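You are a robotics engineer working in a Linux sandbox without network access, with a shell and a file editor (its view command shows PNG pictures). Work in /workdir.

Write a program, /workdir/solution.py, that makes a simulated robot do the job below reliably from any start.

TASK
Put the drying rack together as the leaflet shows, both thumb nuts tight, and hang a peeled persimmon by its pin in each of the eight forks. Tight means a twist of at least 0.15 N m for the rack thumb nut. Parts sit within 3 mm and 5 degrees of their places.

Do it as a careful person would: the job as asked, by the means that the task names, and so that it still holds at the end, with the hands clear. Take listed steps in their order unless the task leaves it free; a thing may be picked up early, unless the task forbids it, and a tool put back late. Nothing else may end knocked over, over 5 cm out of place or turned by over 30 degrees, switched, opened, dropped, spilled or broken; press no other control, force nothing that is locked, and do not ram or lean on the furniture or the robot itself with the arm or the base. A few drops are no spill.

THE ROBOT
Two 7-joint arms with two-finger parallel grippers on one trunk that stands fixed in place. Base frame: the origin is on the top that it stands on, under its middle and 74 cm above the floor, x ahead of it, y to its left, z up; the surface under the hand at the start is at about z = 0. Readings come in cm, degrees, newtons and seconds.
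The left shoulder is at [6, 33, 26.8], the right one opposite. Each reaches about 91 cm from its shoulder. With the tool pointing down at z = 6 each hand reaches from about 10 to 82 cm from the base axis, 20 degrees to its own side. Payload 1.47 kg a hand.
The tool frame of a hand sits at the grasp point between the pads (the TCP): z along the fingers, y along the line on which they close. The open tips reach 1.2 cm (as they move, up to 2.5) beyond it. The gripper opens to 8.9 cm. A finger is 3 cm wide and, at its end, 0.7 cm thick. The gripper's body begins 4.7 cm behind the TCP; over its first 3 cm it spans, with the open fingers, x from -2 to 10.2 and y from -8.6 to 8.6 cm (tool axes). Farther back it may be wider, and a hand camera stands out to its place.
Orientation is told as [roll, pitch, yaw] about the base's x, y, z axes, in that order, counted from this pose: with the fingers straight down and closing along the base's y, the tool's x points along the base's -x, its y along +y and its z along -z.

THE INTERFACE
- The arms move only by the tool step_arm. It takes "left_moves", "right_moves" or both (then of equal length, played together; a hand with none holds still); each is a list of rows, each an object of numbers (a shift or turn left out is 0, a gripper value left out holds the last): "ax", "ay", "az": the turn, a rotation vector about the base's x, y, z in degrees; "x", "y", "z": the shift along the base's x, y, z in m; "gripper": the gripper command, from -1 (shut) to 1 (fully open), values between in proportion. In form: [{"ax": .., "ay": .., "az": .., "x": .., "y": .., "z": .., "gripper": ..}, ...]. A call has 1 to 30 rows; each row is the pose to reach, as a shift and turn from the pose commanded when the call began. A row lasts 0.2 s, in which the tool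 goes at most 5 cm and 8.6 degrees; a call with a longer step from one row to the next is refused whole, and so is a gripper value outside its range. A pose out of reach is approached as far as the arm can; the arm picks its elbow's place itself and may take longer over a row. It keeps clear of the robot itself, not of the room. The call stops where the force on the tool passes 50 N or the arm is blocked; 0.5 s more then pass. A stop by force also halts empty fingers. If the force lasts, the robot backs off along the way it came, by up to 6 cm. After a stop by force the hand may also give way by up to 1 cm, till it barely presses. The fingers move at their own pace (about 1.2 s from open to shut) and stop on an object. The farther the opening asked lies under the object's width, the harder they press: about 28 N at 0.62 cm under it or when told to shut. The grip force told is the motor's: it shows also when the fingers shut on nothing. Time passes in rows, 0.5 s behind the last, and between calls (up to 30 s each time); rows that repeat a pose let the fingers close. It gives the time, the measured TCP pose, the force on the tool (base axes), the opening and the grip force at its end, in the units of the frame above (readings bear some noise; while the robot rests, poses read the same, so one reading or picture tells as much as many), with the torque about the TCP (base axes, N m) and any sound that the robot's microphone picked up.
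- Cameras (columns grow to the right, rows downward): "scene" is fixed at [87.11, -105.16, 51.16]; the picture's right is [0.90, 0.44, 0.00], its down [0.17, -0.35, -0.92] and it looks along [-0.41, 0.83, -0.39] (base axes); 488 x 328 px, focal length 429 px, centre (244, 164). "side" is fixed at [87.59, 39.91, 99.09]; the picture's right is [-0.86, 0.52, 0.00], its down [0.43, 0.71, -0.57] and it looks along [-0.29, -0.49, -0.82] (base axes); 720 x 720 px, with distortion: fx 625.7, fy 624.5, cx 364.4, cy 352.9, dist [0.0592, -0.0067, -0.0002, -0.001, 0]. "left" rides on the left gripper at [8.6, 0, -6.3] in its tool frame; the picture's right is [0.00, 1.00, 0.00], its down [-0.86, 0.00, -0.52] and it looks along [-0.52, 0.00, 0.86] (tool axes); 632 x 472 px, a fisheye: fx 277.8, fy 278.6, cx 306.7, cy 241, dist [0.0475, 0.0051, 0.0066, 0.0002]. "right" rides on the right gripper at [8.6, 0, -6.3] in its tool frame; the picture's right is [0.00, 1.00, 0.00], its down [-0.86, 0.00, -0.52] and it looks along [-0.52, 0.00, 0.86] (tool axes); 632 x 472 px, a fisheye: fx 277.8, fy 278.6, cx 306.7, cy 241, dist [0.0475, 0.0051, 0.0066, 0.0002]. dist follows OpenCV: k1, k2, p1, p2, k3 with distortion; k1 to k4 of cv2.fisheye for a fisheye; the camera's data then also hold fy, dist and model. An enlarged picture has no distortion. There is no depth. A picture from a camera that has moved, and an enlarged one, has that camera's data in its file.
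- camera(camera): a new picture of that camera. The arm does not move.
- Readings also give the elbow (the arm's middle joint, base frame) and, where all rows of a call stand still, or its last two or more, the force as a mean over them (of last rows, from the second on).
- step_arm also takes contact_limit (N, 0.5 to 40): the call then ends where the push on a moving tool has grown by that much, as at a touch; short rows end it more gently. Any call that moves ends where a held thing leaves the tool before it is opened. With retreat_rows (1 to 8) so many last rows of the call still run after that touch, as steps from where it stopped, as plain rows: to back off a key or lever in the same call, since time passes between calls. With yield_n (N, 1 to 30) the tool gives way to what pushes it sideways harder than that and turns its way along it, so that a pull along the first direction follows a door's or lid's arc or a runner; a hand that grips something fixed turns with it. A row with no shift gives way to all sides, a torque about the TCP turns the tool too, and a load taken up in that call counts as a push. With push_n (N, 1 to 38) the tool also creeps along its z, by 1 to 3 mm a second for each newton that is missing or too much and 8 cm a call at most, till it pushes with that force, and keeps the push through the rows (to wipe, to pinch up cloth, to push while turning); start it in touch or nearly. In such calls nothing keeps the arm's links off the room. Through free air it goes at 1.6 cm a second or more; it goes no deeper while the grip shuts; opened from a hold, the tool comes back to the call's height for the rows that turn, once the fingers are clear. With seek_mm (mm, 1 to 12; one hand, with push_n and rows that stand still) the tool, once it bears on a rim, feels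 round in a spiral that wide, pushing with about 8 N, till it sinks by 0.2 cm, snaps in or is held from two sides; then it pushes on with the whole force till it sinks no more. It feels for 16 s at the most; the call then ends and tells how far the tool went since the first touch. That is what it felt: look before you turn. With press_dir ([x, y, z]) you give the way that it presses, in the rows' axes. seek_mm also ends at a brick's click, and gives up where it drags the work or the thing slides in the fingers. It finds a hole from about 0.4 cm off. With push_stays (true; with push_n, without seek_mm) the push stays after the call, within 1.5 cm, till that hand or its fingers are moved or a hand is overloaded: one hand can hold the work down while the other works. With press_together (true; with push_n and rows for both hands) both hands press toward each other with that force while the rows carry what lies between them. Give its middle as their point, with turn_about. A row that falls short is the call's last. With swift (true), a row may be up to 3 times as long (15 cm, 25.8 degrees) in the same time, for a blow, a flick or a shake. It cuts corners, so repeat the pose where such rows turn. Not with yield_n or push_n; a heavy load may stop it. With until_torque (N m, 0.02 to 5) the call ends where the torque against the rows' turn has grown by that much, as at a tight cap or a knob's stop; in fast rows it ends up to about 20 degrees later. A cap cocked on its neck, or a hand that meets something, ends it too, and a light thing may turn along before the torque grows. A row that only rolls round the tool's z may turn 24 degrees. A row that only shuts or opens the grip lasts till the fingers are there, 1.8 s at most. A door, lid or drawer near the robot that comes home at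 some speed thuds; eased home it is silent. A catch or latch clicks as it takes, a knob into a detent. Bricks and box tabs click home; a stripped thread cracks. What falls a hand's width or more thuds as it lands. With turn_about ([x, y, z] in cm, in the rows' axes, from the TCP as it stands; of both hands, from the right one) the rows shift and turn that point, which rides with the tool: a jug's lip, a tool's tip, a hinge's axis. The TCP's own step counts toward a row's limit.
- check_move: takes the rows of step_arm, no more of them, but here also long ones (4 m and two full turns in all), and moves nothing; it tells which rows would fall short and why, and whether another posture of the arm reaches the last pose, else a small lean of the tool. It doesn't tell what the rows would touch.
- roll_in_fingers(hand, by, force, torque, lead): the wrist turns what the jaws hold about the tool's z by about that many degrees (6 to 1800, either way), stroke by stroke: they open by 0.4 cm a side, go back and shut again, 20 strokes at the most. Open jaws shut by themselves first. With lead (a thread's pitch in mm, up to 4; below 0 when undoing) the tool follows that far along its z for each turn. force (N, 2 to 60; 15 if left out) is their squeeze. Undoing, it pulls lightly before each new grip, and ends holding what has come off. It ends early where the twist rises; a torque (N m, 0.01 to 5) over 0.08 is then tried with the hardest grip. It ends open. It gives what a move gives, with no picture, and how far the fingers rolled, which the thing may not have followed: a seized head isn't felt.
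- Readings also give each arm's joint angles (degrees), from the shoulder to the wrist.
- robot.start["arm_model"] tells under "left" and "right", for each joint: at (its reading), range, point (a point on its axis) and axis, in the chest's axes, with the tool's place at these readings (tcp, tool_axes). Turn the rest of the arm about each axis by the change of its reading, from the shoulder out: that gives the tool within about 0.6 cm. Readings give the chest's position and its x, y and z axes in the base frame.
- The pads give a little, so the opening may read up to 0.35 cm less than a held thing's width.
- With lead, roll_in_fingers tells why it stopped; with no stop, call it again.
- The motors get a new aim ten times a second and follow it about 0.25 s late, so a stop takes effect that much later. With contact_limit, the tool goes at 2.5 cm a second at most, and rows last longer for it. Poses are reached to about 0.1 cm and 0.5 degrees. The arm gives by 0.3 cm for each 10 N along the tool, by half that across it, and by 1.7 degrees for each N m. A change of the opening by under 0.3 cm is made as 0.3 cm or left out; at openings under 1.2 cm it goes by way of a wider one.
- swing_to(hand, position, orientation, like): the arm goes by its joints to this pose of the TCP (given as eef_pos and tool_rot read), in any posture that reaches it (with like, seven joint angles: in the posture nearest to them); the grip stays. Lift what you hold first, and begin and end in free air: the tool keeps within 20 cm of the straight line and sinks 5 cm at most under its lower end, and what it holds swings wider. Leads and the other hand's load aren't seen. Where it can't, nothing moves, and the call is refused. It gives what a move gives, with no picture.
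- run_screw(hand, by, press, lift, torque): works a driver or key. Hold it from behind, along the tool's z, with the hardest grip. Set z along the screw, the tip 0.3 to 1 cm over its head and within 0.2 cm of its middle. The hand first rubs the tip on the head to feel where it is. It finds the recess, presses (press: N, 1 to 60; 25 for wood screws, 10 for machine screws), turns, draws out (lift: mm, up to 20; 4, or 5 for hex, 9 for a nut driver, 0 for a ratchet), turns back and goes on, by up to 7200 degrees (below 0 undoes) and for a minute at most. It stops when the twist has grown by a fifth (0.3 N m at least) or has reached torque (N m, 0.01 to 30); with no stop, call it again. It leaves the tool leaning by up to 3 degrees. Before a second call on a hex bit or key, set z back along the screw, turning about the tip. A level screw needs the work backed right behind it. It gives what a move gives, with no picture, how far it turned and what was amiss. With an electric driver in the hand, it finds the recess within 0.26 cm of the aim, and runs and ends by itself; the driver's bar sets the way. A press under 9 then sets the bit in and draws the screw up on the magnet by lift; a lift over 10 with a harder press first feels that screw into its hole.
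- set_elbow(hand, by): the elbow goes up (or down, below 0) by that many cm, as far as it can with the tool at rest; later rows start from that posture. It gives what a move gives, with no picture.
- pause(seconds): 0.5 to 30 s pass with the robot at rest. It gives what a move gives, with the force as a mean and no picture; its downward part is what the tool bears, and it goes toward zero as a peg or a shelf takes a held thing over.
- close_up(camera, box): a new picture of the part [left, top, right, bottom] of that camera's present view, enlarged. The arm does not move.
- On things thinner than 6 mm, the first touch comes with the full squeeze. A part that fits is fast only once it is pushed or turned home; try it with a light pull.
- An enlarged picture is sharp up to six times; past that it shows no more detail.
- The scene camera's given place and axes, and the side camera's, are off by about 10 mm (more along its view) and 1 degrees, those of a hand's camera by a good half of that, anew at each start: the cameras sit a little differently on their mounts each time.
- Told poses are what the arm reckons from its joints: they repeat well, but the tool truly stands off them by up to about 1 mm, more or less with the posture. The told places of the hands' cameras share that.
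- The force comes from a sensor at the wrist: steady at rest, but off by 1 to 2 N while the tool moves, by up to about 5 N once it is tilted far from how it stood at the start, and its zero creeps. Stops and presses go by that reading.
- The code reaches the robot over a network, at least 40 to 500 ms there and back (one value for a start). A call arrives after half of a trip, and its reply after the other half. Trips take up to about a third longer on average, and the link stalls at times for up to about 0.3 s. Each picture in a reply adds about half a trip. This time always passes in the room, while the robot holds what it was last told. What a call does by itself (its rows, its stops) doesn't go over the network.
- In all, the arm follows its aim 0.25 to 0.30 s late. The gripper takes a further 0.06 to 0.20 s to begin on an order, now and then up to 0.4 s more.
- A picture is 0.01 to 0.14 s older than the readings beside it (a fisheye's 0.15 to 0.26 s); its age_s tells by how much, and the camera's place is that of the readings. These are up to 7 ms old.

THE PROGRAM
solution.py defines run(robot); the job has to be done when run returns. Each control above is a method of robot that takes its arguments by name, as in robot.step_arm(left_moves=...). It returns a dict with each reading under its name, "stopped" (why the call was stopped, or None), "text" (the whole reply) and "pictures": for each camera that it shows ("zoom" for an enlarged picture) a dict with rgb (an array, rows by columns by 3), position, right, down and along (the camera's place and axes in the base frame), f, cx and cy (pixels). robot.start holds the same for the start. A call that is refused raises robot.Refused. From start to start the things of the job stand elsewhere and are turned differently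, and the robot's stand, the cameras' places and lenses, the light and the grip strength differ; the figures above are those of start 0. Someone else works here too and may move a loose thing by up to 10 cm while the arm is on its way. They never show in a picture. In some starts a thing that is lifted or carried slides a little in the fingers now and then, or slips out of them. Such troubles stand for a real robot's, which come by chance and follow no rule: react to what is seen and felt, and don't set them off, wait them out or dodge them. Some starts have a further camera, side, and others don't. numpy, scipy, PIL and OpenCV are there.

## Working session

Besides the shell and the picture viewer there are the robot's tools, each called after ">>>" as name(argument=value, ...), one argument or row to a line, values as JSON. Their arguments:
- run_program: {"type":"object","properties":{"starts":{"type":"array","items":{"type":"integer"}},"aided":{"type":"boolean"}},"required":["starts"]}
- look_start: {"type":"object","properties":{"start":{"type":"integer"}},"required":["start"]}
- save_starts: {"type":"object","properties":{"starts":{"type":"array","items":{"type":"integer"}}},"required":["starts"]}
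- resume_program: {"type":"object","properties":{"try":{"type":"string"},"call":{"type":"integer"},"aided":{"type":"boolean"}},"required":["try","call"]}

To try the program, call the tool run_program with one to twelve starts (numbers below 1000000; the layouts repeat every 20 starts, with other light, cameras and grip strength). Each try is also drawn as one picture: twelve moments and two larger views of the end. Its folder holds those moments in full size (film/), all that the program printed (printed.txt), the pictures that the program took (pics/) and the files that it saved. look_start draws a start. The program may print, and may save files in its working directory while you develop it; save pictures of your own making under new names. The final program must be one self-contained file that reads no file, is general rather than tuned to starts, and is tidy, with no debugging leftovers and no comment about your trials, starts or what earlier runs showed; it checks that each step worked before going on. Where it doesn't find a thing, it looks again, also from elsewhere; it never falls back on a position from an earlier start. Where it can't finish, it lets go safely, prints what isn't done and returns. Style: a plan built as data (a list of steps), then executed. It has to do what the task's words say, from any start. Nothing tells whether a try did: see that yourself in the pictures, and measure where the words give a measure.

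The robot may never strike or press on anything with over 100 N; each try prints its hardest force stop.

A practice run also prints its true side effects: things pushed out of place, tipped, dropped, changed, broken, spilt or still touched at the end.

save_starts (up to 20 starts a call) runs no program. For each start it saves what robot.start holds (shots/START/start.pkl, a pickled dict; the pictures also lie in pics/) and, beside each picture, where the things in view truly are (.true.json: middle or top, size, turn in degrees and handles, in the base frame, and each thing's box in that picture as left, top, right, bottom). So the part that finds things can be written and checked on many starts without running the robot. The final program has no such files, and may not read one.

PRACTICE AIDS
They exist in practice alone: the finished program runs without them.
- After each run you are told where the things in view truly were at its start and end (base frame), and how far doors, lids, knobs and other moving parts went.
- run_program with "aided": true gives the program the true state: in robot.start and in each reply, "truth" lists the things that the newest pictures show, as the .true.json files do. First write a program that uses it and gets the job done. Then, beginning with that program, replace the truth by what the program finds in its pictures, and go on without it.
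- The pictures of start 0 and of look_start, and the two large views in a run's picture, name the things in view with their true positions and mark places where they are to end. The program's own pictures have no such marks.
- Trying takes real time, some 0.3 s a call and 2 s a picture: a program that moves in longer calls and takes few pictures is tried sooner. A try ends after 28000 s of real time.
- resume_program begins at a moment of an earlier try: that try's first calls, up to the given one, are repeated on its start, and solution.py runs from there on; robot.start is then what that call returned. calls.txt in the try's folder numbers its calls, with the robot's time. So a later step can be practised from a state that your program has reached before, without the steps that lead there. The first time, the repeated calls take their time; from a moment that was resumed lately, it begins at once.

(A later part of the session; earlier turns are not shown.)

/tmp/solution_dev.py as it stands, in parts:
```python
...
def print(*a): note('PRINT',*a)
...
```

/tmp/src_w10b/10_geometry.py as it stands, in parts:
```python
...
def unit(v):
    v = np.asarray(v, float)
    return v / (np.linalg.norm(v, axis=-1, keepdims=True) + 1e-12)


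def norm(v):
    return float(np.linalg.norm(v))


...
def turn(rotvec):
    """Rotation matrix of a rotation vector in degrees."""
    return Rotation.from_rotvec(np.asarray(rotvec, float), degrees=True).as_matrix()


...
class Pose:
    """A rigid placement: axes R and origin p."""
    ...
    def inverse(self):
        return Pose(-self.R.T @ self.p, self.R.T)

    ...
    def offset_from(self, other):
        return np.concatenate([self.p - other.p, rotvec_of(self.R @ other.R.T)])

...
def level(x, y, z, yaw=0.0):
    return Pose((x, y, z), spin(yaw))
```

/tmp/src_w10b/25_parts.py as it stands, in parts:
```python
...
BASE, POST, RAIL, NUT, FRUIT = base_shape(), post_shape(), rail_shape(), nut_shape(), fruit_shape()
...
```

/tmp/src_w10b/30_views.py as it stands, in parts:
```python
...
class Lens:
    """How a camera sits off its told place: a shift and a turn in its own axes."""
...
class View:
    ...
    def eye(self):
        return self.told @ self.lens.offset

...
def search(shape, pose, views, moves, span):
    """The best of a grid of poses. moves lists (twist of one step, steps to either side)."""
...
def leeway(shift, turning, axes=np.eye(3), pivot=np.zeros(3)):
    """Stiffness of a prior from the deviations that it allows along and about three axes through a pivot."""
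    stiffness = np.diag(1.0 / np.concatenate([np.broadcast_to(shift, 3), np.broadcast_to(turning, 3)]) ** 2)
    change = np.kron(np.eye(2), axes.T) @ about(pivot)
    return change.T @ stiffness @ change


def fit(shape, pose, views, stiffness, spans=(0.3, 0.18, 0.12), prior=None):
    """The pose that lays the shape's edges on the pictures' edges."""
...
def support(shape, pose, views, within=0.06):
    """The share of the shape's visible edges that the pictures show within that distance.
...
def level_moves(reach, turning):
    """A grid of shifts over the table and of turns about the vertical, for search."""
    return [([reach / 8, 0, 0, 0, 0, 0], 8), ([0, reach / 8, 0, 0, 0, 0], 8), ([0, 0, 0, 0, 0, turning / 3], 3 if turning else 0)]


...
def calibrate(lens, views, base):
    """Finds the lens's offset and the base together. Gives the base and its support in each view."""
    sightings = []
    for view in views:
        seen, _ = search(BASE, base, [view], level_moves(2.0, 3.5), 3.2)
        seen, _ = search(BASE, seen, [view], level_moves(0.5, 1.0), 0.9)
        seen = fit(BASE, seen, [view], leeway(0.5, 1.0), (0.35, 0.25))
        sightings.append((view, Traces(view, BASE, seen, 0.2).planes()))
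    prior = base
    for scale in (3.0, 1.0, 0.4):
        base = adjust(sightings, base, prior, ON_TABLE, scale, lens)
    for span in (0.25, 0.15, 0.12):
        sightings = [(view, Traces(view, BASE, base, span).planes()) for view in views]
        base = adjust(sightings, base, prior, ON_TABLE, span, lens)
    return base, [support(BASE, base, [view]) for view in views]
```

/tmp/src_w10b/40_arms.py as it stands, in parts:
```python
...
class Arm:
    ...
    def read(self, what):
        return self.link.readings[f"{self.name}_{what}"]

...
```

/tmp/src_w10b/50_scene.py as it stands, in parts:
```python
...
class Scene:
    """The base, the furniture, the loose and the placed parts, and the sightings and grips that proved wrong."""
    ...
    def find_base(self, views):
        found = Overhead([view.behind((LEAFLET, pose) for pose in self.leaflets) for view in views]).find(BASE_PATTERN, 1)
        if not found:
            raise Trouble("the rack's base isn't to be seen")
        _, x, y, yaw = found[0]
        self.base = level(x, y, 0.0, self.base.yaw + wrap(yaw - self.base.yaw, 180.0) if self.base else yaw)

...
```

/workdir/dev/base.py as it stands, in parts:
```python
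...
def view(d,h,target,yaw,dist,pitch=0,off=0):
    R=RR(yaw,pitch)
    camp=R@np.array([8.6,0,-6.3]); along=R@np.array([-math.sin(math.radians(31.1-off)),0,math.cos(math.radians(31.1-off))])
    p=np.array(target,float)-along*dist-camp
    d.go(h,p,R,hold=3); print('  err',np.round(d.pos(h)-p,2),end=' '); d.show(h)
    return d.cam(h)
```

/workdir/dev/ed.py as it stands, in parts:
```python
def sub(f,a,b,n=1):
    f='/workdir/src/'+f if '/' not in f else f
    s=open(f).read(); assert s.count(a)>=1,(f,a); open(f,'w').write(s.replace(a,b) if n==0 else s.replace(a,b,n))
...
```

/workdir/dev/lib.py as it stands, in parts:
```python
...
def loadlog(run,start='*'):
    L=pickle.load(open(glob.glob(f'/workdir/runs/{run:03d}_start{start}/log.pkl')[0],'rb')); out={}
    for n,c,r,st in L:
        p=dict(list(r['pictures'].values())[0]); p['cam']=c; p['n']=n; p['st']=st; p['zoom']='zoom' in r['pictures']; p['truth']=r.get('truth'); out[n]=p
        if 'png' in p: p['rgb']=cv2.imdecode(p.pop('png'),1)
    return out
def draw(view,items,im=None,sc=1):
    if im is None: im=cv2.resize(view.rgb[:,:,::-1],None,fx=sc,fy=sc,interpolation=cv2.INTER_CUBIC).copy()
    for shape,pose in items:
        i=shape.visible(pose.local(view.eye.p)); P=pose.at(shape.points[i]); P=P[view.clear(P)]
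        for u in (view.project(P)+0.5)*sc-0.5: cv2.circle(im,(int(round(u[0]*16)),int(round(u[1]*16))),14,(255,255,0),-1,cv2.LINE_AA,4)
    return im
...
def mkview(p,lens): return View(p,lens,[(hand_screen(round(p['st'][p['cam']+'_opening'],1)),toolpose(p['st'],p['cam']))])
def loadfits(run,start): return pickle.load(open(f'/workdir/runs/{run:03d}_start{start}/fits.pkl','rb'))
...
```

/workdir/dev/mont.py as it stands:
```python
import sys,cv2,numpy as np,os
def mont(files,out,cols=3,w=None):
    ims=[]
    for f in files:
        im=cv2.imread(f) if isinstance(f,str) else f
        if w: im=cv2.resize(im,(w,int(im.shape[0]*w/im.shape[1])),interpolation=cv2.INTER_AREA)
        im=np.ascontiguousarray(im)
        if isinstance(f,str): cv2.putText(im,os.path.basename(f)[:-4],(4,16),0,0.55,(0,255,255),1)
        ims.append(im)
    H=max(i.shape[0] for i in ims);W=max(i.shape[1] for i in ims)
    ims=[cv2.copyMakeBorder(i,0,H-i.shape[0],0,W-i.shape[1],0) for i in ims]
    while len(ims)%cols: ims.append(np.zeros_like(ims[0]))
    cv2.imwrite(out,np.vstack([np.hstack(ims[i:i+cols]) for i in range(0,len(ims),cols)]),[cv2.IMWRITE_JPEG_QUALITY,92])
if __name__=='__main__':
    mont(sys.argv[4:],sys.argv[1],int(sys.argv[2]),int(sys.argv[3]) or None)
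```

View /tmp/m.png

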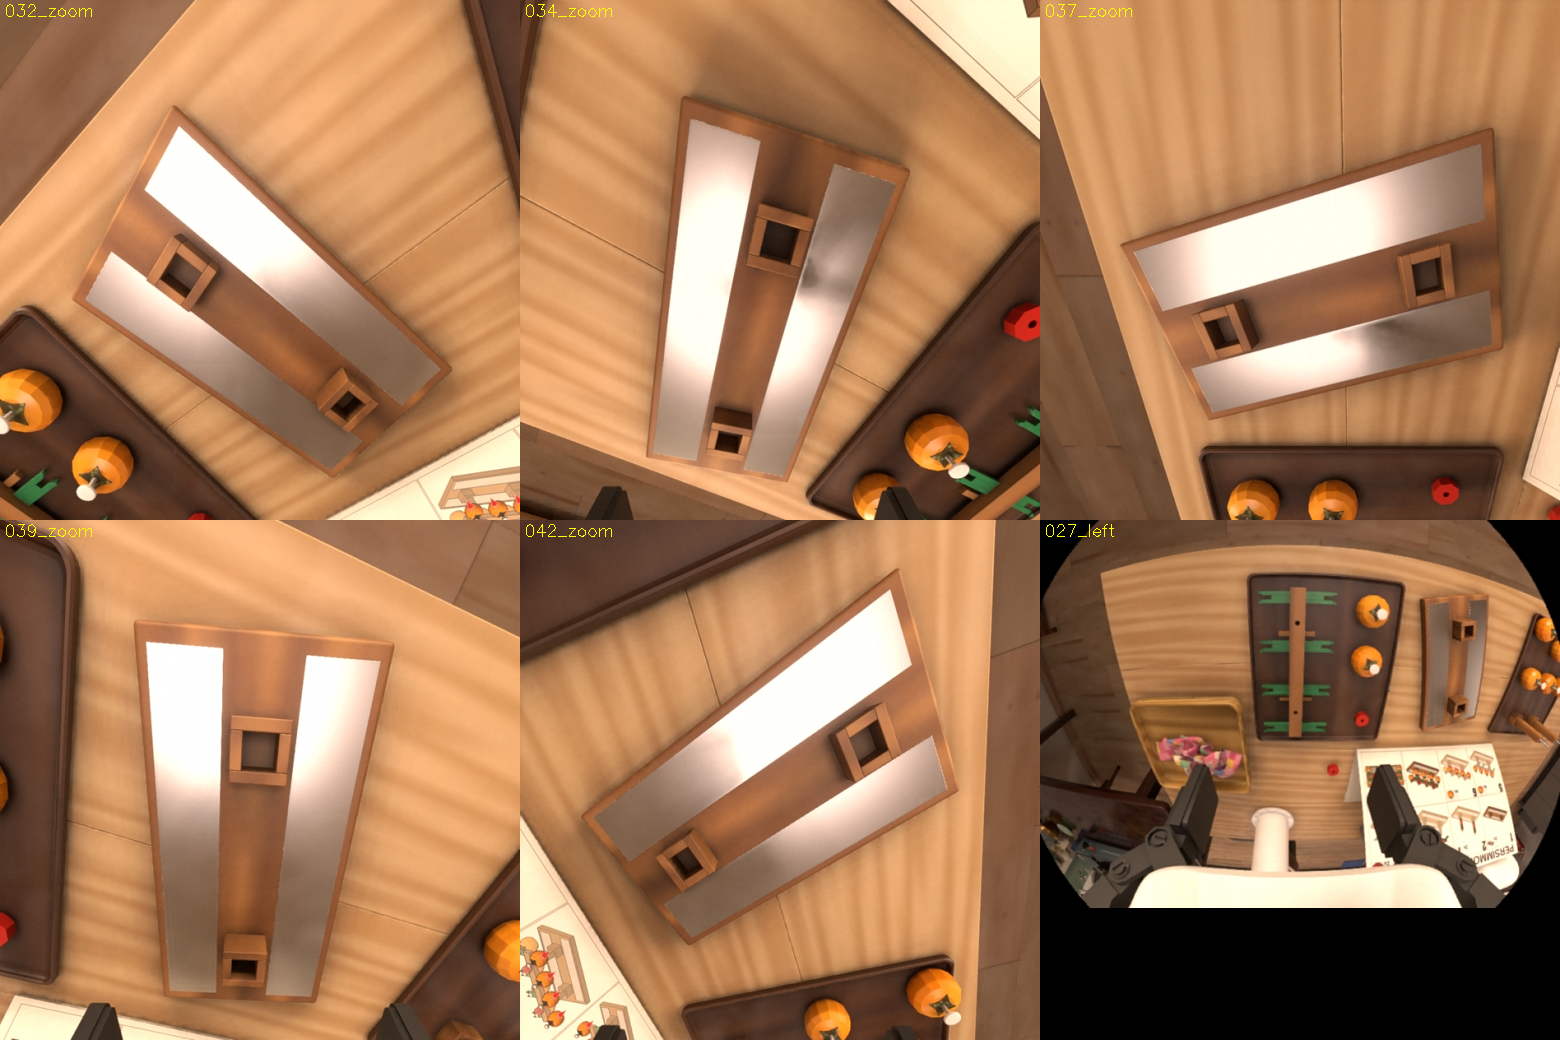

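```bash
cd /workdir; cat src/50_scene.py; cat dev/trace.py | head -120
```

```text
# ------------------------------------------------------------ what is where

PLAINLY_SHOWN = 0.44


def best_views(views, point):
    return sorted(views, key=lambda view: norm(view.eye.p - point) + 99.0 * (not view.clear(point[None])[0]))[:3]


def box_gaps(points, boxes):
    """For each box, the signed distance of the nearest point."""
    if not len(points):
        return np.full(len(boxes), 99.0)
    out = np.maximum(boxes[:, 0::2] - points[:, None], points[:, None] - boxes[:, 1::2])
    return (np.linalg.norm(np.maximum(out, 0.0), axis=2) + np.minimum(out.max(2), 0.0)).min(0)


def gaps(cloud, pose, boxes, floor=0.0):
    """For each box that rides with the pose, how far it keeps from the cloud and from the floor."""
    points = pose.local(cloud)
    points = points[((points > boxes[:, 0::2].min(0) - 5.0) & (points < boxes[:, 1::2].max(0) + 5.0)).all(1)]
    lowest = pose.p[2] + np.minimum(boxes[:, 0::2] * pose.R[2], boxes[:, 1::2] * pose.R[2]).sum(1)
    return box_gaps(points, boxes), lowest - floor


@dataclass(eq=False)
class Place:
    """Where a part belongs in the base's frame, the offset and greatest lean it is brought in with, and where it was seen."""

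    name: str
    kind: Kind
    seat: np.ndarray
    approach: np.ndarray
    lean: float = 0.0
    seen: Pose = None
    tight: bool = False


class Scene:
    """The base, the furniture, the loose and the placed parts, and the sightings and grips that proved wrong."""

    def __init__(self, places):
        self.places = places
        self.base = None
        self.bearers = None
        self.first_views = None
        self.trays, self.holders, self.leaflets, self.loose = [], [], [], []
        self.mistaken, self.missed, self.lost, self.tried_spots = [], [], [], []

    @property
    def mapped(self):
        return self.first_views is not None

    def placed(self, kind=None):
        return [place for place in self.places if place.seen and kind in (None, place.kind)]

    def mounted(self, but=None):
        """The leaflet and the placed parts, as shapes with their poses."""
        return [(LEAFLET, pose) for pose in self.leaflets] + [
            (place.kind.shape, self.base @ place.seen) for place in self.placed() if place is not but]

    def loose_solids(self, but=None):
        return [(thing.kind.shape, thing.pose) for thing in self.loose if thing is not but]

    def solids(self, but=None):
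        bare = [(BEARERS, self.bearers)] if self.placed(RAILS) else []
        return [(BASE, self.base), *((TRAY, pose) for pose in self.trays), *((HOLDER, pose) for pose in self.holders),
                *bare, *self.mounted(but), *self.loose_solids(but)]

    def cloud(self, but=None, above=0.0):
        points = np.vstack([pose.at(shape.cloud) for shape, pose in self.solids(but)])
        return points[points[:, 2] > above]

    def screens(self, p, but=None):
        """What may stand in the way of a look at that point."""
        return [(shape, pose) for shape, pose in self.solids(but) if shape is LEAFLET
                or shape is not TRAY and np.linalg.norm(pose.at(shape.cloud[::7]) - p, axis=1).min() < 14.0]

    def floor(self, p):
        tops = [(self.base, (14.0, 7.5), BASE_TOP)] + [(tray, (15.3, 12.3), TRAY_FLOOR) for tray in self.trays]
        return next((top for pose, half, top in tops if (np.abs(pose.local(p)[:2]) < half).all()), 0.0)

    def find_base(self, views):
        found = Overhead([view.behind((LEAFLET, pose) for pose in self.leaflets) for view in views]).find(BASE_PATTERN, 1)
        if not found:
            raise Trouble("the rack's base isn't to be seen")
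        _, x, y, yaw = found[0]
        self.base = level(x, y, 0.0, self.base.yaw + wrap(yaw - self.base.yaw, 180.0) if self.base else yaw)

    def find_furniture(self, views):
        overhead = Overhead(views)
        for poses, shape, pattern, most in ((self.leaflets, LEAFLET, LEAFLET_PATTERN, 1),
                                            (self.trays, TRAY_OUTLINE, TRAY_PATTERN, 2)):
            fits = [locate(shape, [level(x, y, 0.0, yaw)], views, ON_TABLE, 1.2, 3.0, (0.5, 0.3))[0]
                    for _, x, y, yaw in overhead.find(pattern, most)]
            found = [level(*pose.p[:2], 0.0, pose.yaw) for pose in fits]
            poses[:] = found + [old for old in poses if all(norm(old.p - new.p) > 20.0 for new in found)][:most - len(found)]

    def follow_base(self, views):
        """Finds the base anew if it no longer shows where it was; the parts on it are then expected in their seats."""
        if support(BASE, self.base, [view.behind(self.mounted()) for view in views], 0.2) < 0.35:
            before = self.base
            self.find_base(views)
            options = []
            for guess in (before, self.base):
                self.base = guess
                options.append(locate(BASE, [guess], [view.behind(self.mounted()) for view in views], ON_TABLE, 1.5))
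            self.base = max(options, key=lambda pair: pair[1])[0]
            for place in self.placed():
                yaw = place.seen.yaw if place.kind is NUTS else place.kind.squared(place.seen.yaw)
                place.seen = level(*place.seat[:2], place.seen.p[2], yaw)

    def wanted(self, kind):
        return kind.count - len(self.placed(kind)) - sum(thing.kind is kind for thing in self.loose)

    def allows(self, thing, pose):
        """Whether the thing can lie that way: in nothing else, and on the floor or on something."""
        middle, cloud = pose.at([0.0, 0.0, thing.kind.middle]), pose.at(thing.kind.shape.cloud)
        if any(shape.contains(at.local(middle)) for shape, at in self.solids(thing) if shape not in (HOLDER, LEAFLET)):
            return False
        if any(norm(middle - other.middle) < 1.9 for other in self.loose if other is not thing):
            return False
        return cloud[:, 2].min() < self.floor(middle) + 1.4 or cKDTree(self.cloud(thing)).query(cloud)[0].min() < 0.8

    def admit(self, things):
        """Takes on the likeliest of the things, as long as some are wanted."""
        for thing in sorted(things, key=lambda thing: -thing.merit):
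            if self.wanted(thing.kind) > 0 and thing not in self.loose and self.allows(thing, thing.pose):
                self.loose.append(thing)

    def find_loose(self, views):
        """Replaces the loose parts by those that the views show; each kind hides what lies behind it from the next."""
        before, self.loose, doubtful = self.loose, [], []
        for kind in filter(self.wanted, KINDS):
            overhead = Overhead([view.behind(self.mounted() + self.loose_solids()) for view in views])
            for thing in self.matches(kind, overhead):
                thing.pose, shown = locate(kind.shape, thing.guesses, best_views(overhead.views, thing.middle), RESTING)
                thing.shown = shown * self.trust(thing)
                doubtful.append(thing)
            unseen = [thing for thing in before if not overhead.sees(thing.middle[None])]
            for things in (doubtful, unseen):
                self.admit(thing for thing in things if thing.kind is kind and thing.shown > PLAINLY_SHOWN)
        self.lost += [(thing.kind, thing.middle) for thing in before
                      if all(norm(thing.middle - now.middle) > 2.0 for now in self.loose)]
        for kind in filter(self.wanted, KINDS):
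            for thing in doubtful:
                thing.score *= self.nearness(thing) if thing.kind is kind else 1.0
            self.admit(self.strays(kind, views) + [thing for thing in doubtful if thing.kind is kind])

    def matches(self, kind, overhead, lenient=False):
        """Where the colours tell of a part of that kind."""
        for pattern, attitudes in kind.rests:
            for score, x, y, yaw in overhead.find(pattern, self.wanted(kind) + 2, lenient):
                guesses = [level(x, y, overhead.lift or self.floor(vec(x, y, 0.0)), yaw) @ attitude for attitude in attitudes]
                yield Thing(kind, guesses[0], guesses, score)

    def strays(self, kind, views):
        """Parts that lie in no usual way: leaning, on top of something, or far off. Wood counts only where it is new."""
        rack = tuple(self.base.p[axis] + side * 17.0 for axis in (0, 1) for side in (-1, 1))
        matches, found = [], []
        for lift, area in ((0.0, WIDE_AREA), (2.5, WIDE_AREA), (5.0, rack), (9.0, rack), (13.0, rack)):
            screens = [(shape, pose) for shape, pose in self.mounted() + self.loose_solids()
                       if shape is kind.shape or pose.at(shape.cloud)[:, 2].max() > lift + 4.0]
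            overhead = Overhead([view.behind(screens) for view in views], lift, area, self.first_views if kind is POSTS else None)
            matches += self.matches(kind, overhead, lenient=True)
        for thing in matches:
            thing.score *= self.nearness(thing)
        for thing in sorted(matches, key=lambda thing: -thing.score * self.trust(thing)):
            if len(found) < self.wanted(kind) + 2 and all(norm((thing.middle - other.middle)[:2]) > 3.0 for other in found):
                near = best_views([view.behind(self.screens(thing.middle)) for view in views], thing.middle)
                thing.pose, shown = recognise(thing, near, self.floor(thing.middle))
                thing.shown = shown * self.trust(thing)
                found.append(thing)
        return found

    def trust(self, thing):
        """Less than 1 where such a part was looked for in vain."""
        return 0.5 ** sum(kind is thing.kind and norm(thing.middle - p) < 2.5 for kind, p in self.mistaken)

    def nearness(self, thing):
        """Up to 1 near where such a part got lost."""
        distance = min((norm((thing.middle - p)[:2]) for kind, p in self.lost if kind is thing.kind), default=math.inf)
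        return 0.25 + 0.75 * math.exp(-(distance / 25.0) ** 2)

    def neighbour(self, thing, but):
        """The nearest loose part that may keep the fingers from the thing, or None."""
        tree = cKDTree(thing.cloud)
        near = {other: tree.query(other.cloud)[0].min() for other in self.loose if other not in but and other.kind.landings}
        return min((other for other in near if near[other] < 7.0), key=near.get, default=None)

    def note_fall(self, kind, pose):
        """A part that left the fingers right over the next empty place is taken to sit there, till that is looked at."""
        self.lost.append((kind, pose.at([0.0, 0.0, kind.middle])))
        place = next((place for place in self.places if place.kind is kind and not place.seen), None)
        pose = self.base.inverse() @ pose
        if place and norm((pose.p - place.seat)[:2]) < 1.0 and pose.p[2] < place.seat[2] + 5.0:
            place.seen = level(*place.seat + NUT_RIDE * (kind is NUTS) * UP, kind.squared(pose.yaw))

    def missing(self):
        """The names of what there should be more of."""
        furniture = ["tray"] * (len(self.trays) < 2) + ["leaflet"] * (not self.leaflets)
        return furniture + [kind.name for kind in KINDS if self.wanted(kind)]


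def _fmt(p): return f"{p.p} y{p.yaw:.1f} t{p.tilt:.1f}"
def _wrap(obj,name,after):
    f=getattr(obj,name) if not isinstance(obj,dict) else obj[name]
    def g(*a,**k):
        r=f(*a,**k); after(r,*a,**k); return r
    if isinstance(obj,dict): obj[name]=g
    else: setattr(obj,name,g)
_NAMES={BASE:'base',POST:'post',RAIL:'rail',NUT:'nut',FRUIT:'fruit',TRAY:'tray',LEAFLET:'leaflet'}
_QUIET=[0]; FITS=[]
def _quiet(name):
    f=getattr(Scene,name)
    def g(*a,**k):
        _QUIET[0]+=1
        try: return f(*a,**k)
        finally: _QUIET[0]-=1
    setattr(Scene,name,g)
for _n in ('find_loose','find_furniture'): _quiet(_n)
_wrap(globals(),'locate',lambda r,shape,guesses,views,*a,**k: _QUIET[0] or (note('locate',_NAMES.get(shape),_fmt(r[0]),f'sup {r[1]:.2f}','moved',r[0].p-guesses[0].p),FITS.append((NCALL[0],_NAMES.get(shape),r[0].p,r[0].R))))
_wrap(globals(),'calibrate',lambda r,lens,*a: (note('calib',_fmt(r[0]),np.round(r[1],2),lens.offset.offset_from(Pose())),FITS.append((NCALL[0],'lens',lens.offset.p,lens.offset.R))))
_wrap(Scene,'find_loose',lambda r,s,*a,**k: note('loose',' | '.join(f"{t.kind.name[:4]} {np.round(t.middle,1)} t{t.pose.tilt:.0f} {t.score:.2f}/{t.shown:.2f}" for t in s.loose)))
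_wrap(Job,'settled',lambda r,j,t,v: (note('settled',t.kind.name,_fmt(r),'sup',[round(support(t.kind.shape,r,[x]),2) for x in v]),FITS.append((NCALL[0],_NAMES[t.kind.shape],r.p,r.R))))
_wrap(Job,'take',lambda r,j,g,v: show(g.arm,f'took {g.thing.kind.name} open {g.opening}'))
def _true(t):
    c=[x for x in TRUTH.get('now',[]) if t.kind.name[-3:] in x['name'][-4:]]
    x=min(c,key=lambda x:norm(x['centre']-t.middle),default=None)
    return f"true {x['centre']} t{x.get('tilt')}" if x else 'true -'
_wrap(Job,'inspect',lambda r,j,a,t: note('INSPECTED' if len(r)==3 else 'inspected',a.name[0],t.kind.name,np.round(t.middle,1),f't{t.pose.tilt:.0f}','sup',[round(support(t.kind.shape,t.pose,[x]),2) for x in r],_true(t)))
_wrap(globals(),'recognise',lambda r,t,v,f: note('recognise',t.kind.name,np.round(t.middle,1),f'sc{t.score:.2f} ->',np.round(r[0].at([0,0,t.kind.middle]),1),f't{r[0].tilt:.0f} sup {r[1]:.2f}'))
def _og(g,j,t,m):
    if not g: return note('ODD none',m)
    note('ODD',g.arm.name[0],f'w{g.grip.width} lean {math.degrees(math.acos(min(1,-g.tool.R[2,2]))):.0f} pitch {math.degrees(math.acos(np.clip(-g.grip.tips.R[2,2],-1,1))):.0f} cost {g.cost:.1f} tips',g.grip.tips.p,'open',g.opening)
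_wrap(Job,'odd_grasp',_og)
_wrap(Job,'put_aside',lambda r,j: note('ASIDE',np.round(j.scene.loose[-1].middle,1),f't{j.scene.loose[-1].pose.tilt:.0f}'))
_lih=Job.look_in_hand
def _lih2(j):
    b=j.hold.pose; _lih(j); h=j.hold; d=h.pose.offset_from(b); d[:3]=h.pose.at(h.grip.tips.p)-b.at(h.grip.tips.p)
    note('in hand',h.kind.name,'change',d,'o',h.arm.opening,'g',h.arm.squeeze); FITS.append((NCALL[0],_NAMES[h.kind.shape],h.now.p,h.now.R))
Job.look_in_hand=_lih2
_wrap(Job,'touch',lambda r,j,pose,*a,**k: note('touch',f'{r-pose.p[2]:.2f}','z',f'{r:.2f}','in base',j.scene.base.local(j.hold.now.p)[:2],'F',j.arm.force))
_wrap(Job,'press_down',lambda r,j,h: note('pressed',r,f'{j.hold.now.p[2]-h:.2f}',j.scene.base.local(j.hold.now.p)))
_wrap(Job,'stroke',lambda r,j,a,*x: r and show(a,'tight'))
_lv=Job.leave
def _lv2(j,place,pose): show(j.arm,'leave'); note('   held at',j.scene.base.local(j.hold.now.p)-place.seat); _lv(j,place,pose)
Job.leave=_lv2
_wrap(Job,'confirm',lambda r,j,p,a: note('CONFIRMED',p.name,p.seen.p-p.seat,f't{p.seen.tilt:.1f}','time',j.link.readings['time_s']))
_TI=Trouble.__init__
def _ti(self,*a): note('TROUBLE',*a); Exception.__init__(self,*a)
Trouble.__init__=_ti
_run=run
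def run(robot):
    try: _run(robot)
    except Exception: note(_tb.format_exc()); raise
    finally: note('real',round(_tm.time()-_T0),'cpu',round(_tm.process_time())); dump(); _pk.dump(FITS,open('fits.pkl','wb'))
_PREV={}
_c2=Link.call
def _watch(self,control,**a):
    r=_c2(self,control,**a)
    if r.get('stopped') and 'left the tool' in str(r['stopped']): note('SLIP',[self.readings[k+'_eef_pos'] for k in('left','right')])
    if r.get('pictures') and r.get('truth'):
        for t in r['truth']:
            old=_PREV.setdefault(t['name'],[]); c=np.array(t['centre']); d=min([norm(c-o) for o in old],default=0)
            tcp=min(norm(c-self.readings[k+'_eef_pos']) for k in('left','right'))
            if d>0.6 and tcp>5.5 and NCALL[0]>30: note('MOVED',t['name'],c,'yaw',t.get('yaw'),'tilt',t.get('tilt'),f'{d:.1f}')
            if d>0.6 and tcp>5.5 or not old: old.append(c)
        if True:
            for t in r['truth']: _PREV[t['name']].append(np.array(t['centre']))
    return r
Link.call=_watch
def _gap(a): return min([(S.tree.query(L.local(next(a.skeleton.postures(a.read('joint angles'),[]))[1]))[0]-LINK_RADII).min() for S,L in a.scene.mounted()],default=99)
_re=Arm.raise_elbow
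def _re2(a):
    g=_gap(a); _re(a); note('ELBOW',a.name,f'{g:.1f}->{_gap(a):.1f}',a.pose.p,np.round(a.read('joint angles')))
Arm.raise_elbow=_re2
_stp=Arm.step
def _stp2(a,*x,**k):
    r=_stp(a,*x,**k)
    if _gap(a)<0.6: note('NEAR',a.name,f'{_gap(a):.1f}',a.pose.p,np.round(a.read('joint angles')))
    return r
Arm.step=_stp2
_fo=Arm.follow
def _fo2(a,poses,gently=False):
    t=a.link.readings['time_s']; _fo(a,poses,gently)
    if gently: note('GENTLE',a.name,len(poses),f"{a.link.readings['time_s']-t:.1f}s")
Arm.follow=_fo2
_stp3=Arm.step
def _stp4(a,twists,*x,**k):
    try: return _stp3(a,twists,*x,**k)
    except Trouble as t:
        if 'would touch' in str(t):
            poses=[a.aim.nudged(np.asarray(w,float)) for w in twists]
            A,L=map(np.array,zip(*a.skeleton.postures(a.read('joint angles'),poses)))
            for S,P in a.scene.mounted():
                D=S.tree.query(P.local(L))[0]-LINK_RADII
                if D.min()<1: i,j,k=np.unravel_index(D.argmin(),D.shape); note('   TOUCH',_NAMES.get(S),'now',round(D[0].min(),2),'min',round(D.min(),2),'row',i,'of',len(poses),'link',k,j,L[i,j,k],'q',np.round(A[i]),'tool',poses[max(0,i-1)].p)
            note('   floor',L[...,2].min())
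        raise
Arm.step=_stp4
```

```bash
cd /workdir; cat > /tmp/a.py <<'E'
exec(open('/workdir/dev/lib.py').read())
L=loadlog(50,'2050')
print(list(L))
for n in list(L)[:11]:
    p=L[n]; print(n,p['cam'],p['zoom'])
    for t in p['truth'] or []:
        if 'base' in str(t.get('name')) : print(t)
F=loadfits(50,'2050')
for f in F[:10]: print(f)
E
python3 /tmp/a.py
```

```text
[12, 14, 16, 19, 21, 23, 25, 27, 29, 31, 33, 37, 39, 41, 45, 47, 49, 51, 53, 55, 57, 59, 63, 65, 67, 70, 72, 74, 76, 78, 80, 82, 84, 91, 93, 95, 98, 100, 102, 104, 106, 108, 110, 112]
12 right False
{'name': 'drying rack base', 'centre': [54.6, -5.1, 2.4], 'size': [28.0, 15.0, 4.8], 'yaw': 14.0, 'tilt': 0, 'foot_top_z': [0.0, 4.8]}
14 right False
{'name': 'drying rack base', 'centre': [54.6, -5.1, 2.4], 'size': [28.0, 15.0, 4.8], 'yaw': 14.0, 'tilt': 0, 'foot_top_z': [0.0, 4.8]}
16 right False
{'name': 'drying rack base', 'centre': [54.6, -5.1, 2.4], 'size': [28.0, 15.0, 4.8], 'yaw': 14.0, 'tilt': 0, 'foot_top_z': [0.0, 4.8]}
19 left False
{'name': 'drying rack base', 'centre': [54.6, -5.1, 2.4], 'size': [28.0, 15.0, 4.8], 'yaw': 14.0, 'tilt': 0, 'foot_top_z': [0.0, 4.8]}
21 left False
{'name': 'drying rack base', 'centre': [54.6, -5.1, 2.4], 'size': [28.0, 15.0, 4.8], 'yaw': 14.0, 'tilt': 0, 'foot_top_z': [0.0, 4.8]}
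23 left False
{'name': 'drying rack base', 'centre': [54.6, -5.1, 2.4], 'size': [28.0, 15.0, 4.8], 'yaw': 14.0, 'tilt': 0, 'foot_top_z': [0.0, 4.8]}
25 left True
{'name': 'drying rack base', 'centre': [54.6, -5.1, 2.4], 'size': [28.0, 15.0, 4.8], 'yaw': 14.0, 'tilt': 0, 'foot_top_z': [0.0, 4.8]}
27 left True
{'name': 'drying rack base', 'centre': [54.6, -5.1, 2.4], 'size': [28.0, 15.0, 4.8], 'yaw': 14.0, 'tilt': 0, 'foot_top_z': [0.0, 4.8]}
29 left True
{'name': 'drying rack base', 'centre': [54.6, -5.1, 2.4], 'size': [28.0, 15.0, 4.8], 'yaw': 14.0, 'tilt': 0, 'foot_top_z': [0.0, 4.8]}
31 left True
{'name': 'drying rack base', 'centre': [54.6, -5.1, 2.4], 'size': [28.0, 15.0, 4.8], 'yaw': 14.0, 'tilt': 0, 'foot_top_z': [0.0, 4.8]}
33 left True
{'name': 'drying rack base', 'centre': [54.6, -5.1, 2.4], 'size': [28.0, 15.0, 4.8], 'yaw': 14.0, 'tilt': 0, 'foot_top_z': [0.0, 4.8]}
(33, 'lens', array([-0.652,  0.57 , -0.451]), array([[ 0.999,  0.02 ,  0.029],
       [-0.019,  0.999, -0.036],
       [-0.029,  0.035,  0.999]]))
(59, 'lens', array([-0.484,  0.627, -0.807]), array([[ 0.999,  0.02 ,  0.025],
       [-0.02 ,  0.999, -0.031],
       [-0.025,  0.031,  0.999]]))
(84, 'lens', array([-0.082,  0.46 , -0.221]), array([[ 1.   ,  0.004,  0.004],
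       [-0.004,  0.999, -0.037],
       [-0.004,  0.037,  0.999]]))
(112, 'lens', array([-0.736,  0.77 , -0.402]), array([[ 0.999,  0.019,  0.033],
       [-0.018,  0.999, -0.043],
       [-0.034,  0.042,  0.999]]))
```

```bash
cd /workdir; cat > /tmp/a.py <<'E'
exec(open('/workdir/dev/lib.py').read())
L=loadlog(50,'2050')
lens={'left':Lens(),'right':Lens()}
V=[mkview(L[n],lens[L[n]['cam']]) for n in (12,14,16,19,21,23)]
s=Scene([]); s.find_base(V); print(s.base.p,s.base.yaw)
C=[mkview(L[n],lens['left']) for n in (25,27,29,31,33)]
ims=[]
for v in C:
    seen,sc=search(BASE,s.base,[v],level_moves(2.0,3.5),3.2)
    s2,sc2=search(BASE,seen,[v],level_moves(0.5,1.0),0.9)
    s3=fit(BASE,s2,[v],leeway(0.5,1.0),(0.35,0.25))
    print(seen.p,seen.yaw,sc,s2.p,s2.yaw,sc2,s3.p,s3.yaw,s3.tilt,support(BASE,s3,[v]))
    ims.append(draw(v,[(BASE,s3)]))
for i,v in enumerate(C): ims.append(draw(v,[(BASE,level(54.6,-5.1,0,14.0))]))
for i,im in enumerate(ims): cv2.imwrite(f'/tmp/c{i}.png',im)
E
python3 /tmp/a.py; python3 dev/mont.py /tmp/m.png 5 400 /tmp/c[0-9].png
```

```text
[54.8 -4.8  0. ] 15.000000000000002
[54.05 -4.8   0.  ] 13.833333333333332 0.2787416084136709 [53.987 -4.487  0.   ] 13.833333333333332 0.1235054751959292 [53.872 -4.396 -0.324] 13.904740237618618 3.8386625776862546 0.3720472455832003
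[54.8 -4.8  0. ] 13.833333333333332 0.31222720133286475 [54.612 -4.987  0.   ] 13.5 0.16010708801786772 [54.763 -4.703 -0.24 ] 13.700572200943935 2.768687267733422 0.3989655914314761
[54.3  -4.55  0.  ] 13.833333333333332 0.3494215938183663 [54.237 -4.487  0.   ] 13.5 0.2037818250473998 [54.308 -4.342 -0.275] 13.48372638547476 1.2436295109509667 0.3825399444779834
[54.8  -5.05  0.  ] 13.833333333333332 0.2636701011001984 [54.8   -5.175  0.   ] 13.5 0.14899792898687744 [54.594 -5.288 -0.156] 13.600416304722692 2.1532712091341533 0.3088505329219385
[54.05 -5.8   0.  ] 13.833333333333332 0.26975479209880326 [53.987 -5.925  0.   ] 13.833333333333332 0.12547623106228295 [54.021 -6.141 -0.176] 13.608885411710462 3.327519655254511 0.411629460151256
```

View /tmp/m.png

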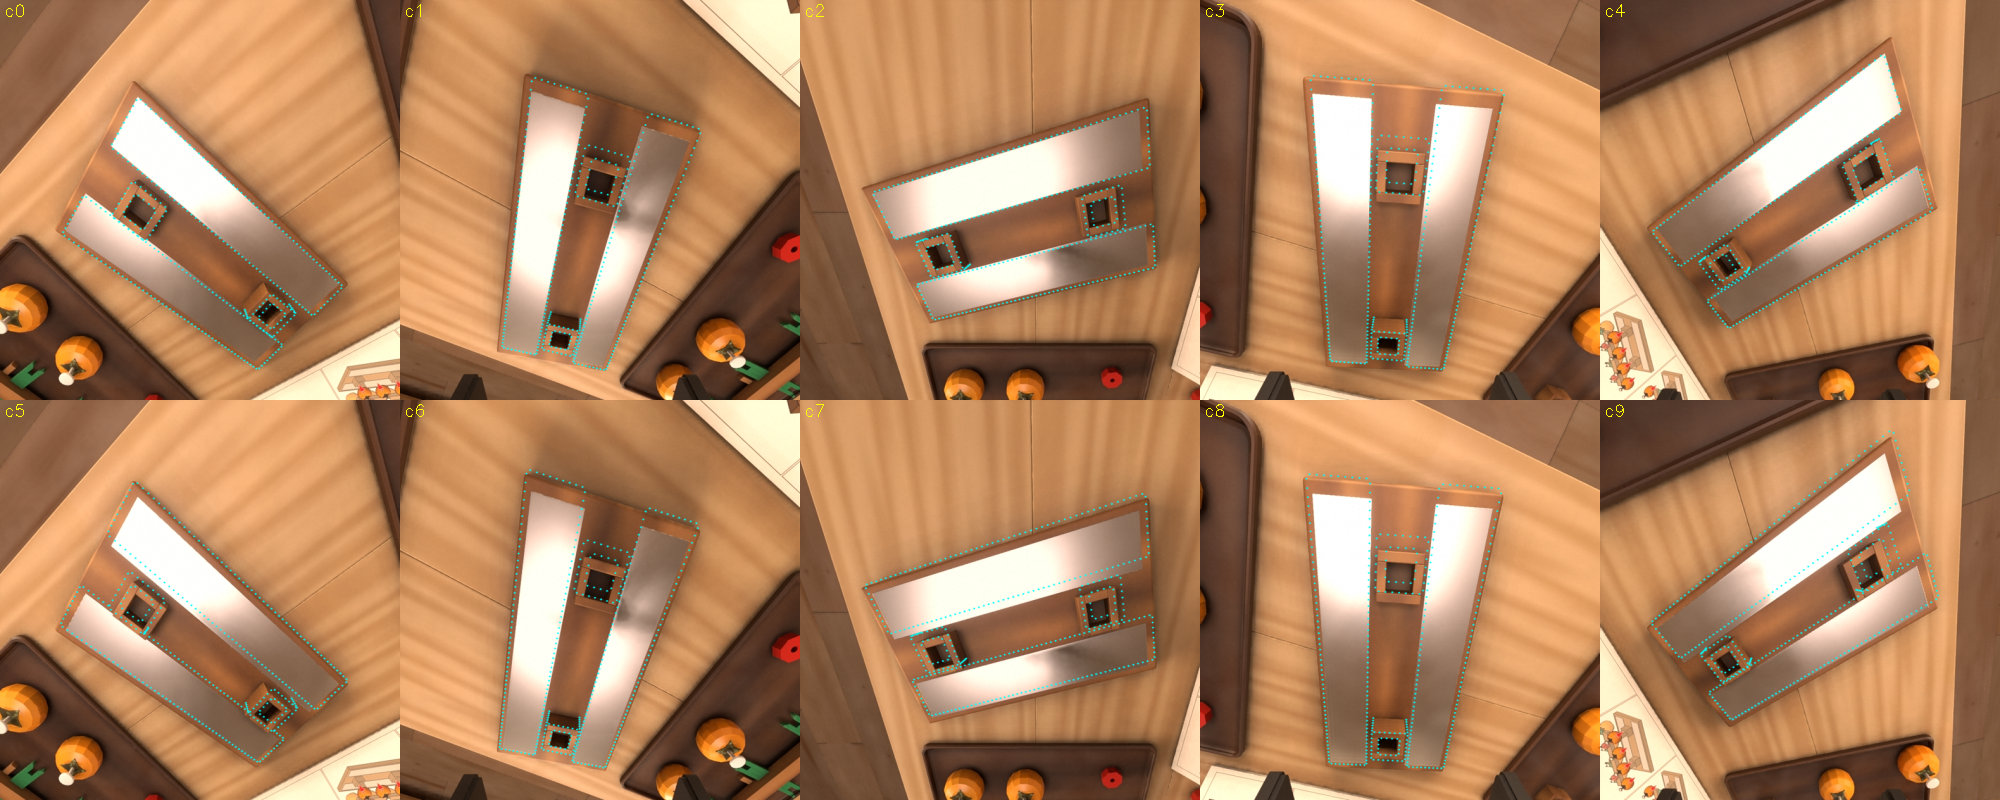

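```bash
cd /workdir; cat > /tmp/e.py <<'E'
exec(open('/workdir/dev/ed.py').read())
sub('30_views.py','''        seen, _ = search(BASE, base, [view], level_moves(2.0, 3.5), 3.2)
        seen, _ = search(BASE, seen, [view], level_moves(0.5, 1.0), 0.9)
        seen = fit(BASE, seen, [view], leeway(0.5, 1.0), (0.35, 0.25))
''','''        seen, sight = base, np.r_[unit(base.p - view.eye.p), 0, 0, 0]
        for reach, turning in ((2.4, 4.5), (1.0, 2.0), (0.5, 1.0)):
            seen, _ = search(BASE, seen, [view], level_moves(reach, turning) + [(reach / 4 * sight, 5)], 1.7 * reach)
        seen = fit(BASE, seen, [view], leeway(0.5, 1.0), (0.35, 0.25))
''')
E
cp src/30_views.py /tmp/30_old.py; python3 /tmp/e.py
cat > /tmp/a.py <<'E'
exec(open('/workdir/dev/lib.py').read())
import time
L=loadlog(50,'2050')
lens={'left':Lens(),'right':Lens()}
V=[mkview(L[n],lens[L[n]['cam']]) for n in (12,14,16,19,21,23)]
s=Scene([]); s.find_base(V); print(s.base.p,s.base.yaw)
C=[mkview(L[n],lens['left']) for n in (25,27,29,31,33)]
t=time.time(); b,sh=calibrate(lens['left'],C,s.base); print(b.p,b.yaw,np.round(sh,2),lens['left'].offset.offset_from(Pose()),time.time()-t)
E
python3 /tmp/a.py; grep -h calib runs/04[4-9]*/log.txt runs/050*/log.txt | awk '{$1="";print}' | sed 's/.*t0\.[0-9] //' | head -80
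```

```text
[54.8 -4.8  0. ] 15.000000000000002
[54.62  -5.091 -0.001] 14.68079688819124 [0.66 0.64 0.75 0.67 0.71] [-0.417 -0.371 -1.593 -0.504  1.173 -0.552] 1.7279791831970215
[0.72 0.73 0.76 0.64 0.72] [-0.22 0.11 -0.93 0.29 0.43 -0.25]
[0.67 0.73 0.68 0.68 0.75] [ 0.1 -0.19 -0.12 0.5 0.42 -0.35]
[0.7 0.73 0.76 0.67 0.72] [-0.08 0.02 -0.95 0.13 0.01 0.03]
[0.68 0.73 0.68 0.68 0.76] [ 0.09 -0.14 -0.1 0.58 0.44 -0.16]
[0.71 0.75 0.78 0.68 0.74] [-0.41 0.34 0.68 -0.18 0.46 -0.15]
[0.61 0.67 0.66 0.6 0.69] [ 0.76 0.33 0.17 -0.23 0.65 0.16]
[0.69 0.67 0.72 0.64 0.7 ] [-0.41 -0.21 -0.44 -0.11 0.19 -0.69]
[0.65 0.7 0.67 0.64 0.72] [-0.1 -0.37 -0.42 0.2 0.34 -0.03]
[0.7 0.73 0.73 0.66 0.71] [-0.51 0.22 -0.78 0. 0.32 -0.49]
[0.67 0.71 0.7 0.67 0.73] [-0.37 0.24 0.32 -0.46 0.03 0.15]
[0.69 0.73 0.75 0.68 0.72] [-0.16 0.13 0.24 0.56 0.18 -0.19]
[0.63 0.69 0.67 0.63 0.72] [ 0.57 -0.13 0.02 0.05 -0.29 0.34]
[0.72 0.68 0.76 0.64 0.69] [-1.24 -0.38 0.57 -0.65 -0.32 0.28]
[0.69 0.73 0.73 0.68 0.75] [-0.44 -0.04 0.41 -0.14 0.23 -0.3 ]
[0.71 0.77 0.79 0.7 0.74] [-0.26 0.09 -1.05 0.05 0.13 0.18]
[0.68 0.72 0.69 0.68 0.77] [ 0.24 0.34 -0.23 0.37 -0.25 -0.04]
[0.7 0.74 0.78 0.69 0.72] [ 0.19 -0.5 0.37 -0.16 0.11 -0.29]
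[0.64 0.69 0.67 0.65 0.73] [ 0.86 -0.53 0.21 0.17 -0.36 -0.05]
[0.69 0.72 0.78 0.65 0.72] [ 0.57 0.28 -0.93 -0.39 -0.05 -0.46]
[0.68 0.69 0.71 0.69 0.74] [-0.49 -0.65 -0.07 -0.24 0.57 -0.35]
[0.63 0.69 0.72 0.61 0.68] [-0.42 -0.34 -0.45 0.31 -0.03 -0.03]
[0.66 0.72 0.69 0.67 0.73] [ 0.16 -0.29 -0.3 -0.29 -0.31 -0.39]
[0.67 0.71 0.75 0.65 0.72] [ 0.14 -0.24 0.45 0.34 -0.43 0.02]
[0.66 0.71 0.7 0.68 0.73] [-0.46 0.18 -0.42 -0.44 -0.04 -0.43]
[0.72 0.75 0.76 0.71 0.73] [ 0.11 -0.81 -0.65 -0.35 0.65 -0.14]
[0.61 0.64 0.67 0.64 0.72] [-0.32 0.04 1.04 0.12 -0.05 -0.23]
[0.65 0.71 0.72 0.61 0.7 ] [ 0.04 -0.3 0.42 0.15 -0.08 0.28]
[0.62 0.69 0.68 0.64 0.71] [-0.24 0.15 -0.01 -0.31 -0.34 -0.13]
[0.65 0.69 0.74 0.66 0.69] [-0.04 -0.01 1.84 0.6 0.19 0.19]
[0.67 0.68 0.72 0.66 0.75] [ 0.19 0.29 0.79 0.04 -0.89 0.57]
[0.71 0.75 0.78 0.68 0.76] [-0.11 0.28 0.73 -0.22 0.78 -0.23]
[0.59 0.72 0.71 0.7 0.75] [-0.33 -0.4 -0.66 -0.03 0.28 0.16]
[0.69 0.74 0.75 0.69 0.74] [-0.43 0.35 0.04 0.14 0.11 -0.66]
[0.66 0.72 0.68 0.65 0.72] [ 0.34 0.09 -0.06 -0.58 0.43 0.18]
[0.28 0.28 0.38 0.25 0.42] [-0.65 0.57 -0.45 2.03 1.67 -1.12]
[0.35 0.3 0.36 0.35 0.47] [-0.48 0.63 -0.81 1.77 1.43 -1.15]
[0.19 0.32 0.38 0.24 0.43] [-0.08 0.46 -0.22 2.13 0.24 -0.24]
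[0.27 0.3 0.35 0.25 0.41] [-0.74 0.77 -0.4 2.43 1.94 -1.06]
[0.69 0.74 0.74 0.67 0.71] [-0.22 -0.3 0.26 -0.22 -0.31 -0.39]
[0.65 0.69 0.68 0.63 0.73] [ 0.04 0.31 0.17 0.15 -0.34 0.3 ]
```

```bash
cd /workdir; cat > /tmp/a.py <<'E'
exec(open('/workdir/dev/lib.py').read())
import time
rng=np.random.default_rng(int(sys.argv[1])); bad=0; N=0
for st in sys.argv[2:]:
    L=loadlog(50,st); ns=list(L)
    wide=[n for n in ns if not L[n]['zoom']][:6]; close=[n for n in ns if L[n]['zoom']][:10]
    true={'left':Lens(),'right':Lens()}
    s=Scene([]); s.find_base([mkview(L[n],true[L[n]['cam']]) for n in wide])
    ref={}
    for grp in (close[:5],close[5:]):
        c=L[grp[0]]['cam']
        if c in ref or len({L[n]['cam'] for n in grp})>1: continue
        ref[c]=(grp,calibrate(true[c],[mkview(L[n],true[c]) for n in grp],s.base)[0])
    for k in range(5):
        lens={'left':Lens(),'right':Lens()}; err={c:rng.normal(size=6)*[.8,.8,1.6,.9,.9,.9] for c in lens}
        def mv(n):
            c=L[n]['cam']; v=mkview(L[n],lens[c]); v.told=v.told@true[c].offset@Pose(err[c][:3],turn(err[c][3:])).inverse(); return v
        s=Scene([])
        try: s.find_base([mv(n) for n in wide])
        except Trouble: print(st,'no base',err); continue
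        for c,(grp,b0) in ref.items():
            start=s.base
            b,sh=calibrate(lens[c],[mv(n) for n in grp],s.base); N+=1
            ok=min(sh)>0.55 and norm(b.p-b0.p)<0.15
            if not ok: bad+=1; print(st,c,'err',err[c],'start',start.p-b0.p,round(start.yaw-b0.yaw,1),'->',b.p-b0.p,np.round(sh,2),lens[c].offset.offset_from(Pose())-err[c])
            else: s.base=b
print(bad,N)
E
python3 /tmp/a.py 1 2040 2041 2042 2043 2044 2045 > /tmp/o1 & python3 /tmp/a.py 2 2046 2047 2048 2049 2050 2051 > /tmp/o2; wait; cat /tmp/o1 /tmp/o2
```

```text
2040 left err [-2.169 -1.511 -0.28  -0.38   0.192  0.196] start [-2.194  2.055 -0.   ] 1.8 -> [-1.823  1.891  0.002] [0.51 0.21 0.54 0.08 0.19] [ 2.024  3.459  1.639  1.664 -9.538 20.172]
2040 right err [ 1.694 -0.89  -0.604  1.838  0.582  0.597] start [-2.254  2.154  0.003] 2.2 -> [-1.702  1.872  0.002] [0.38 0.19 0.62 0.27 0.24] [-0.639  0.445  0.624 -0.349 -8.821 17.916]
2042 no base {'left': array([ 1.219, -1.22 , -3.946,  0.555,  2.293, -0.901]), 'right': array([-1.001,  0.471, -1.345, -0.455, -0.313,  0.479])}
2 58
2046 left err [-0.809  0.627  3.291 -1.475 -1.556 -1.354] start [ 0.318  0.977 -0.001] 1.2 -> [-0.027  1.291  0.003] [0.3  0.13 0.37 0.28 0.37] [-0.114  1.17   0.564  3.106  1.667 -3.397]
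2046 left err [-1.498  0.903  1.656 -1.277  0.138  1.094] start [ 2.318 -1.023 -0.001] 1.2 -> [3.148 0.478 0.   ] [0.35 0.17 0.03 0.4  0.6 ] [  4.188  -1.438  -0.84    0.602 -12.356  21.531]
2046 right err [ 0.07   0.8    3.8    0.247 -0.252 -0.694] start [ 2.311 -1.135  0.   ] 1.2 -> [ 1.197 -0.555  0.006] [0.64 0.09 0.64 0.39 0.05] [-0.806 -0.517 -0.245  0.045  5.848 -8.622]
2049 no base {'left': array([-0.143, -0.568,  0.905,  1.763,  0.184, -1.009]), 'right': array([ 1.157, -1.503,  0.805, -0.524,  0.838, -0.765])}
2049 no base {'left': array([-0.788,  0.95 ,  2.181, -1.171,  2.071,  0.65 ]), 'right': array([-0.39 , -1.523,  1.051,  0.502, -0.536, -1.611])}
2049 no base {'left': array([ 0.9  , -0.471, -0.755,  2.561,  1.915,  0.858]), 'right': array([-0.364,  0.52 , -3.65 ,  0.096, -0.684, -1.157])}
2051 left err [ 1.266  0.483  0.797 -0.755  1.381  1.209] start [-0.851 -0.464 -0.001] -2.8 -> [-0.225 -0.015  0.   ] [0.08 0.25 0.08 0.14 0.17] [ 4.511  3.195  0.864  7.826 -9.654 -3.3  ]
4 49
```

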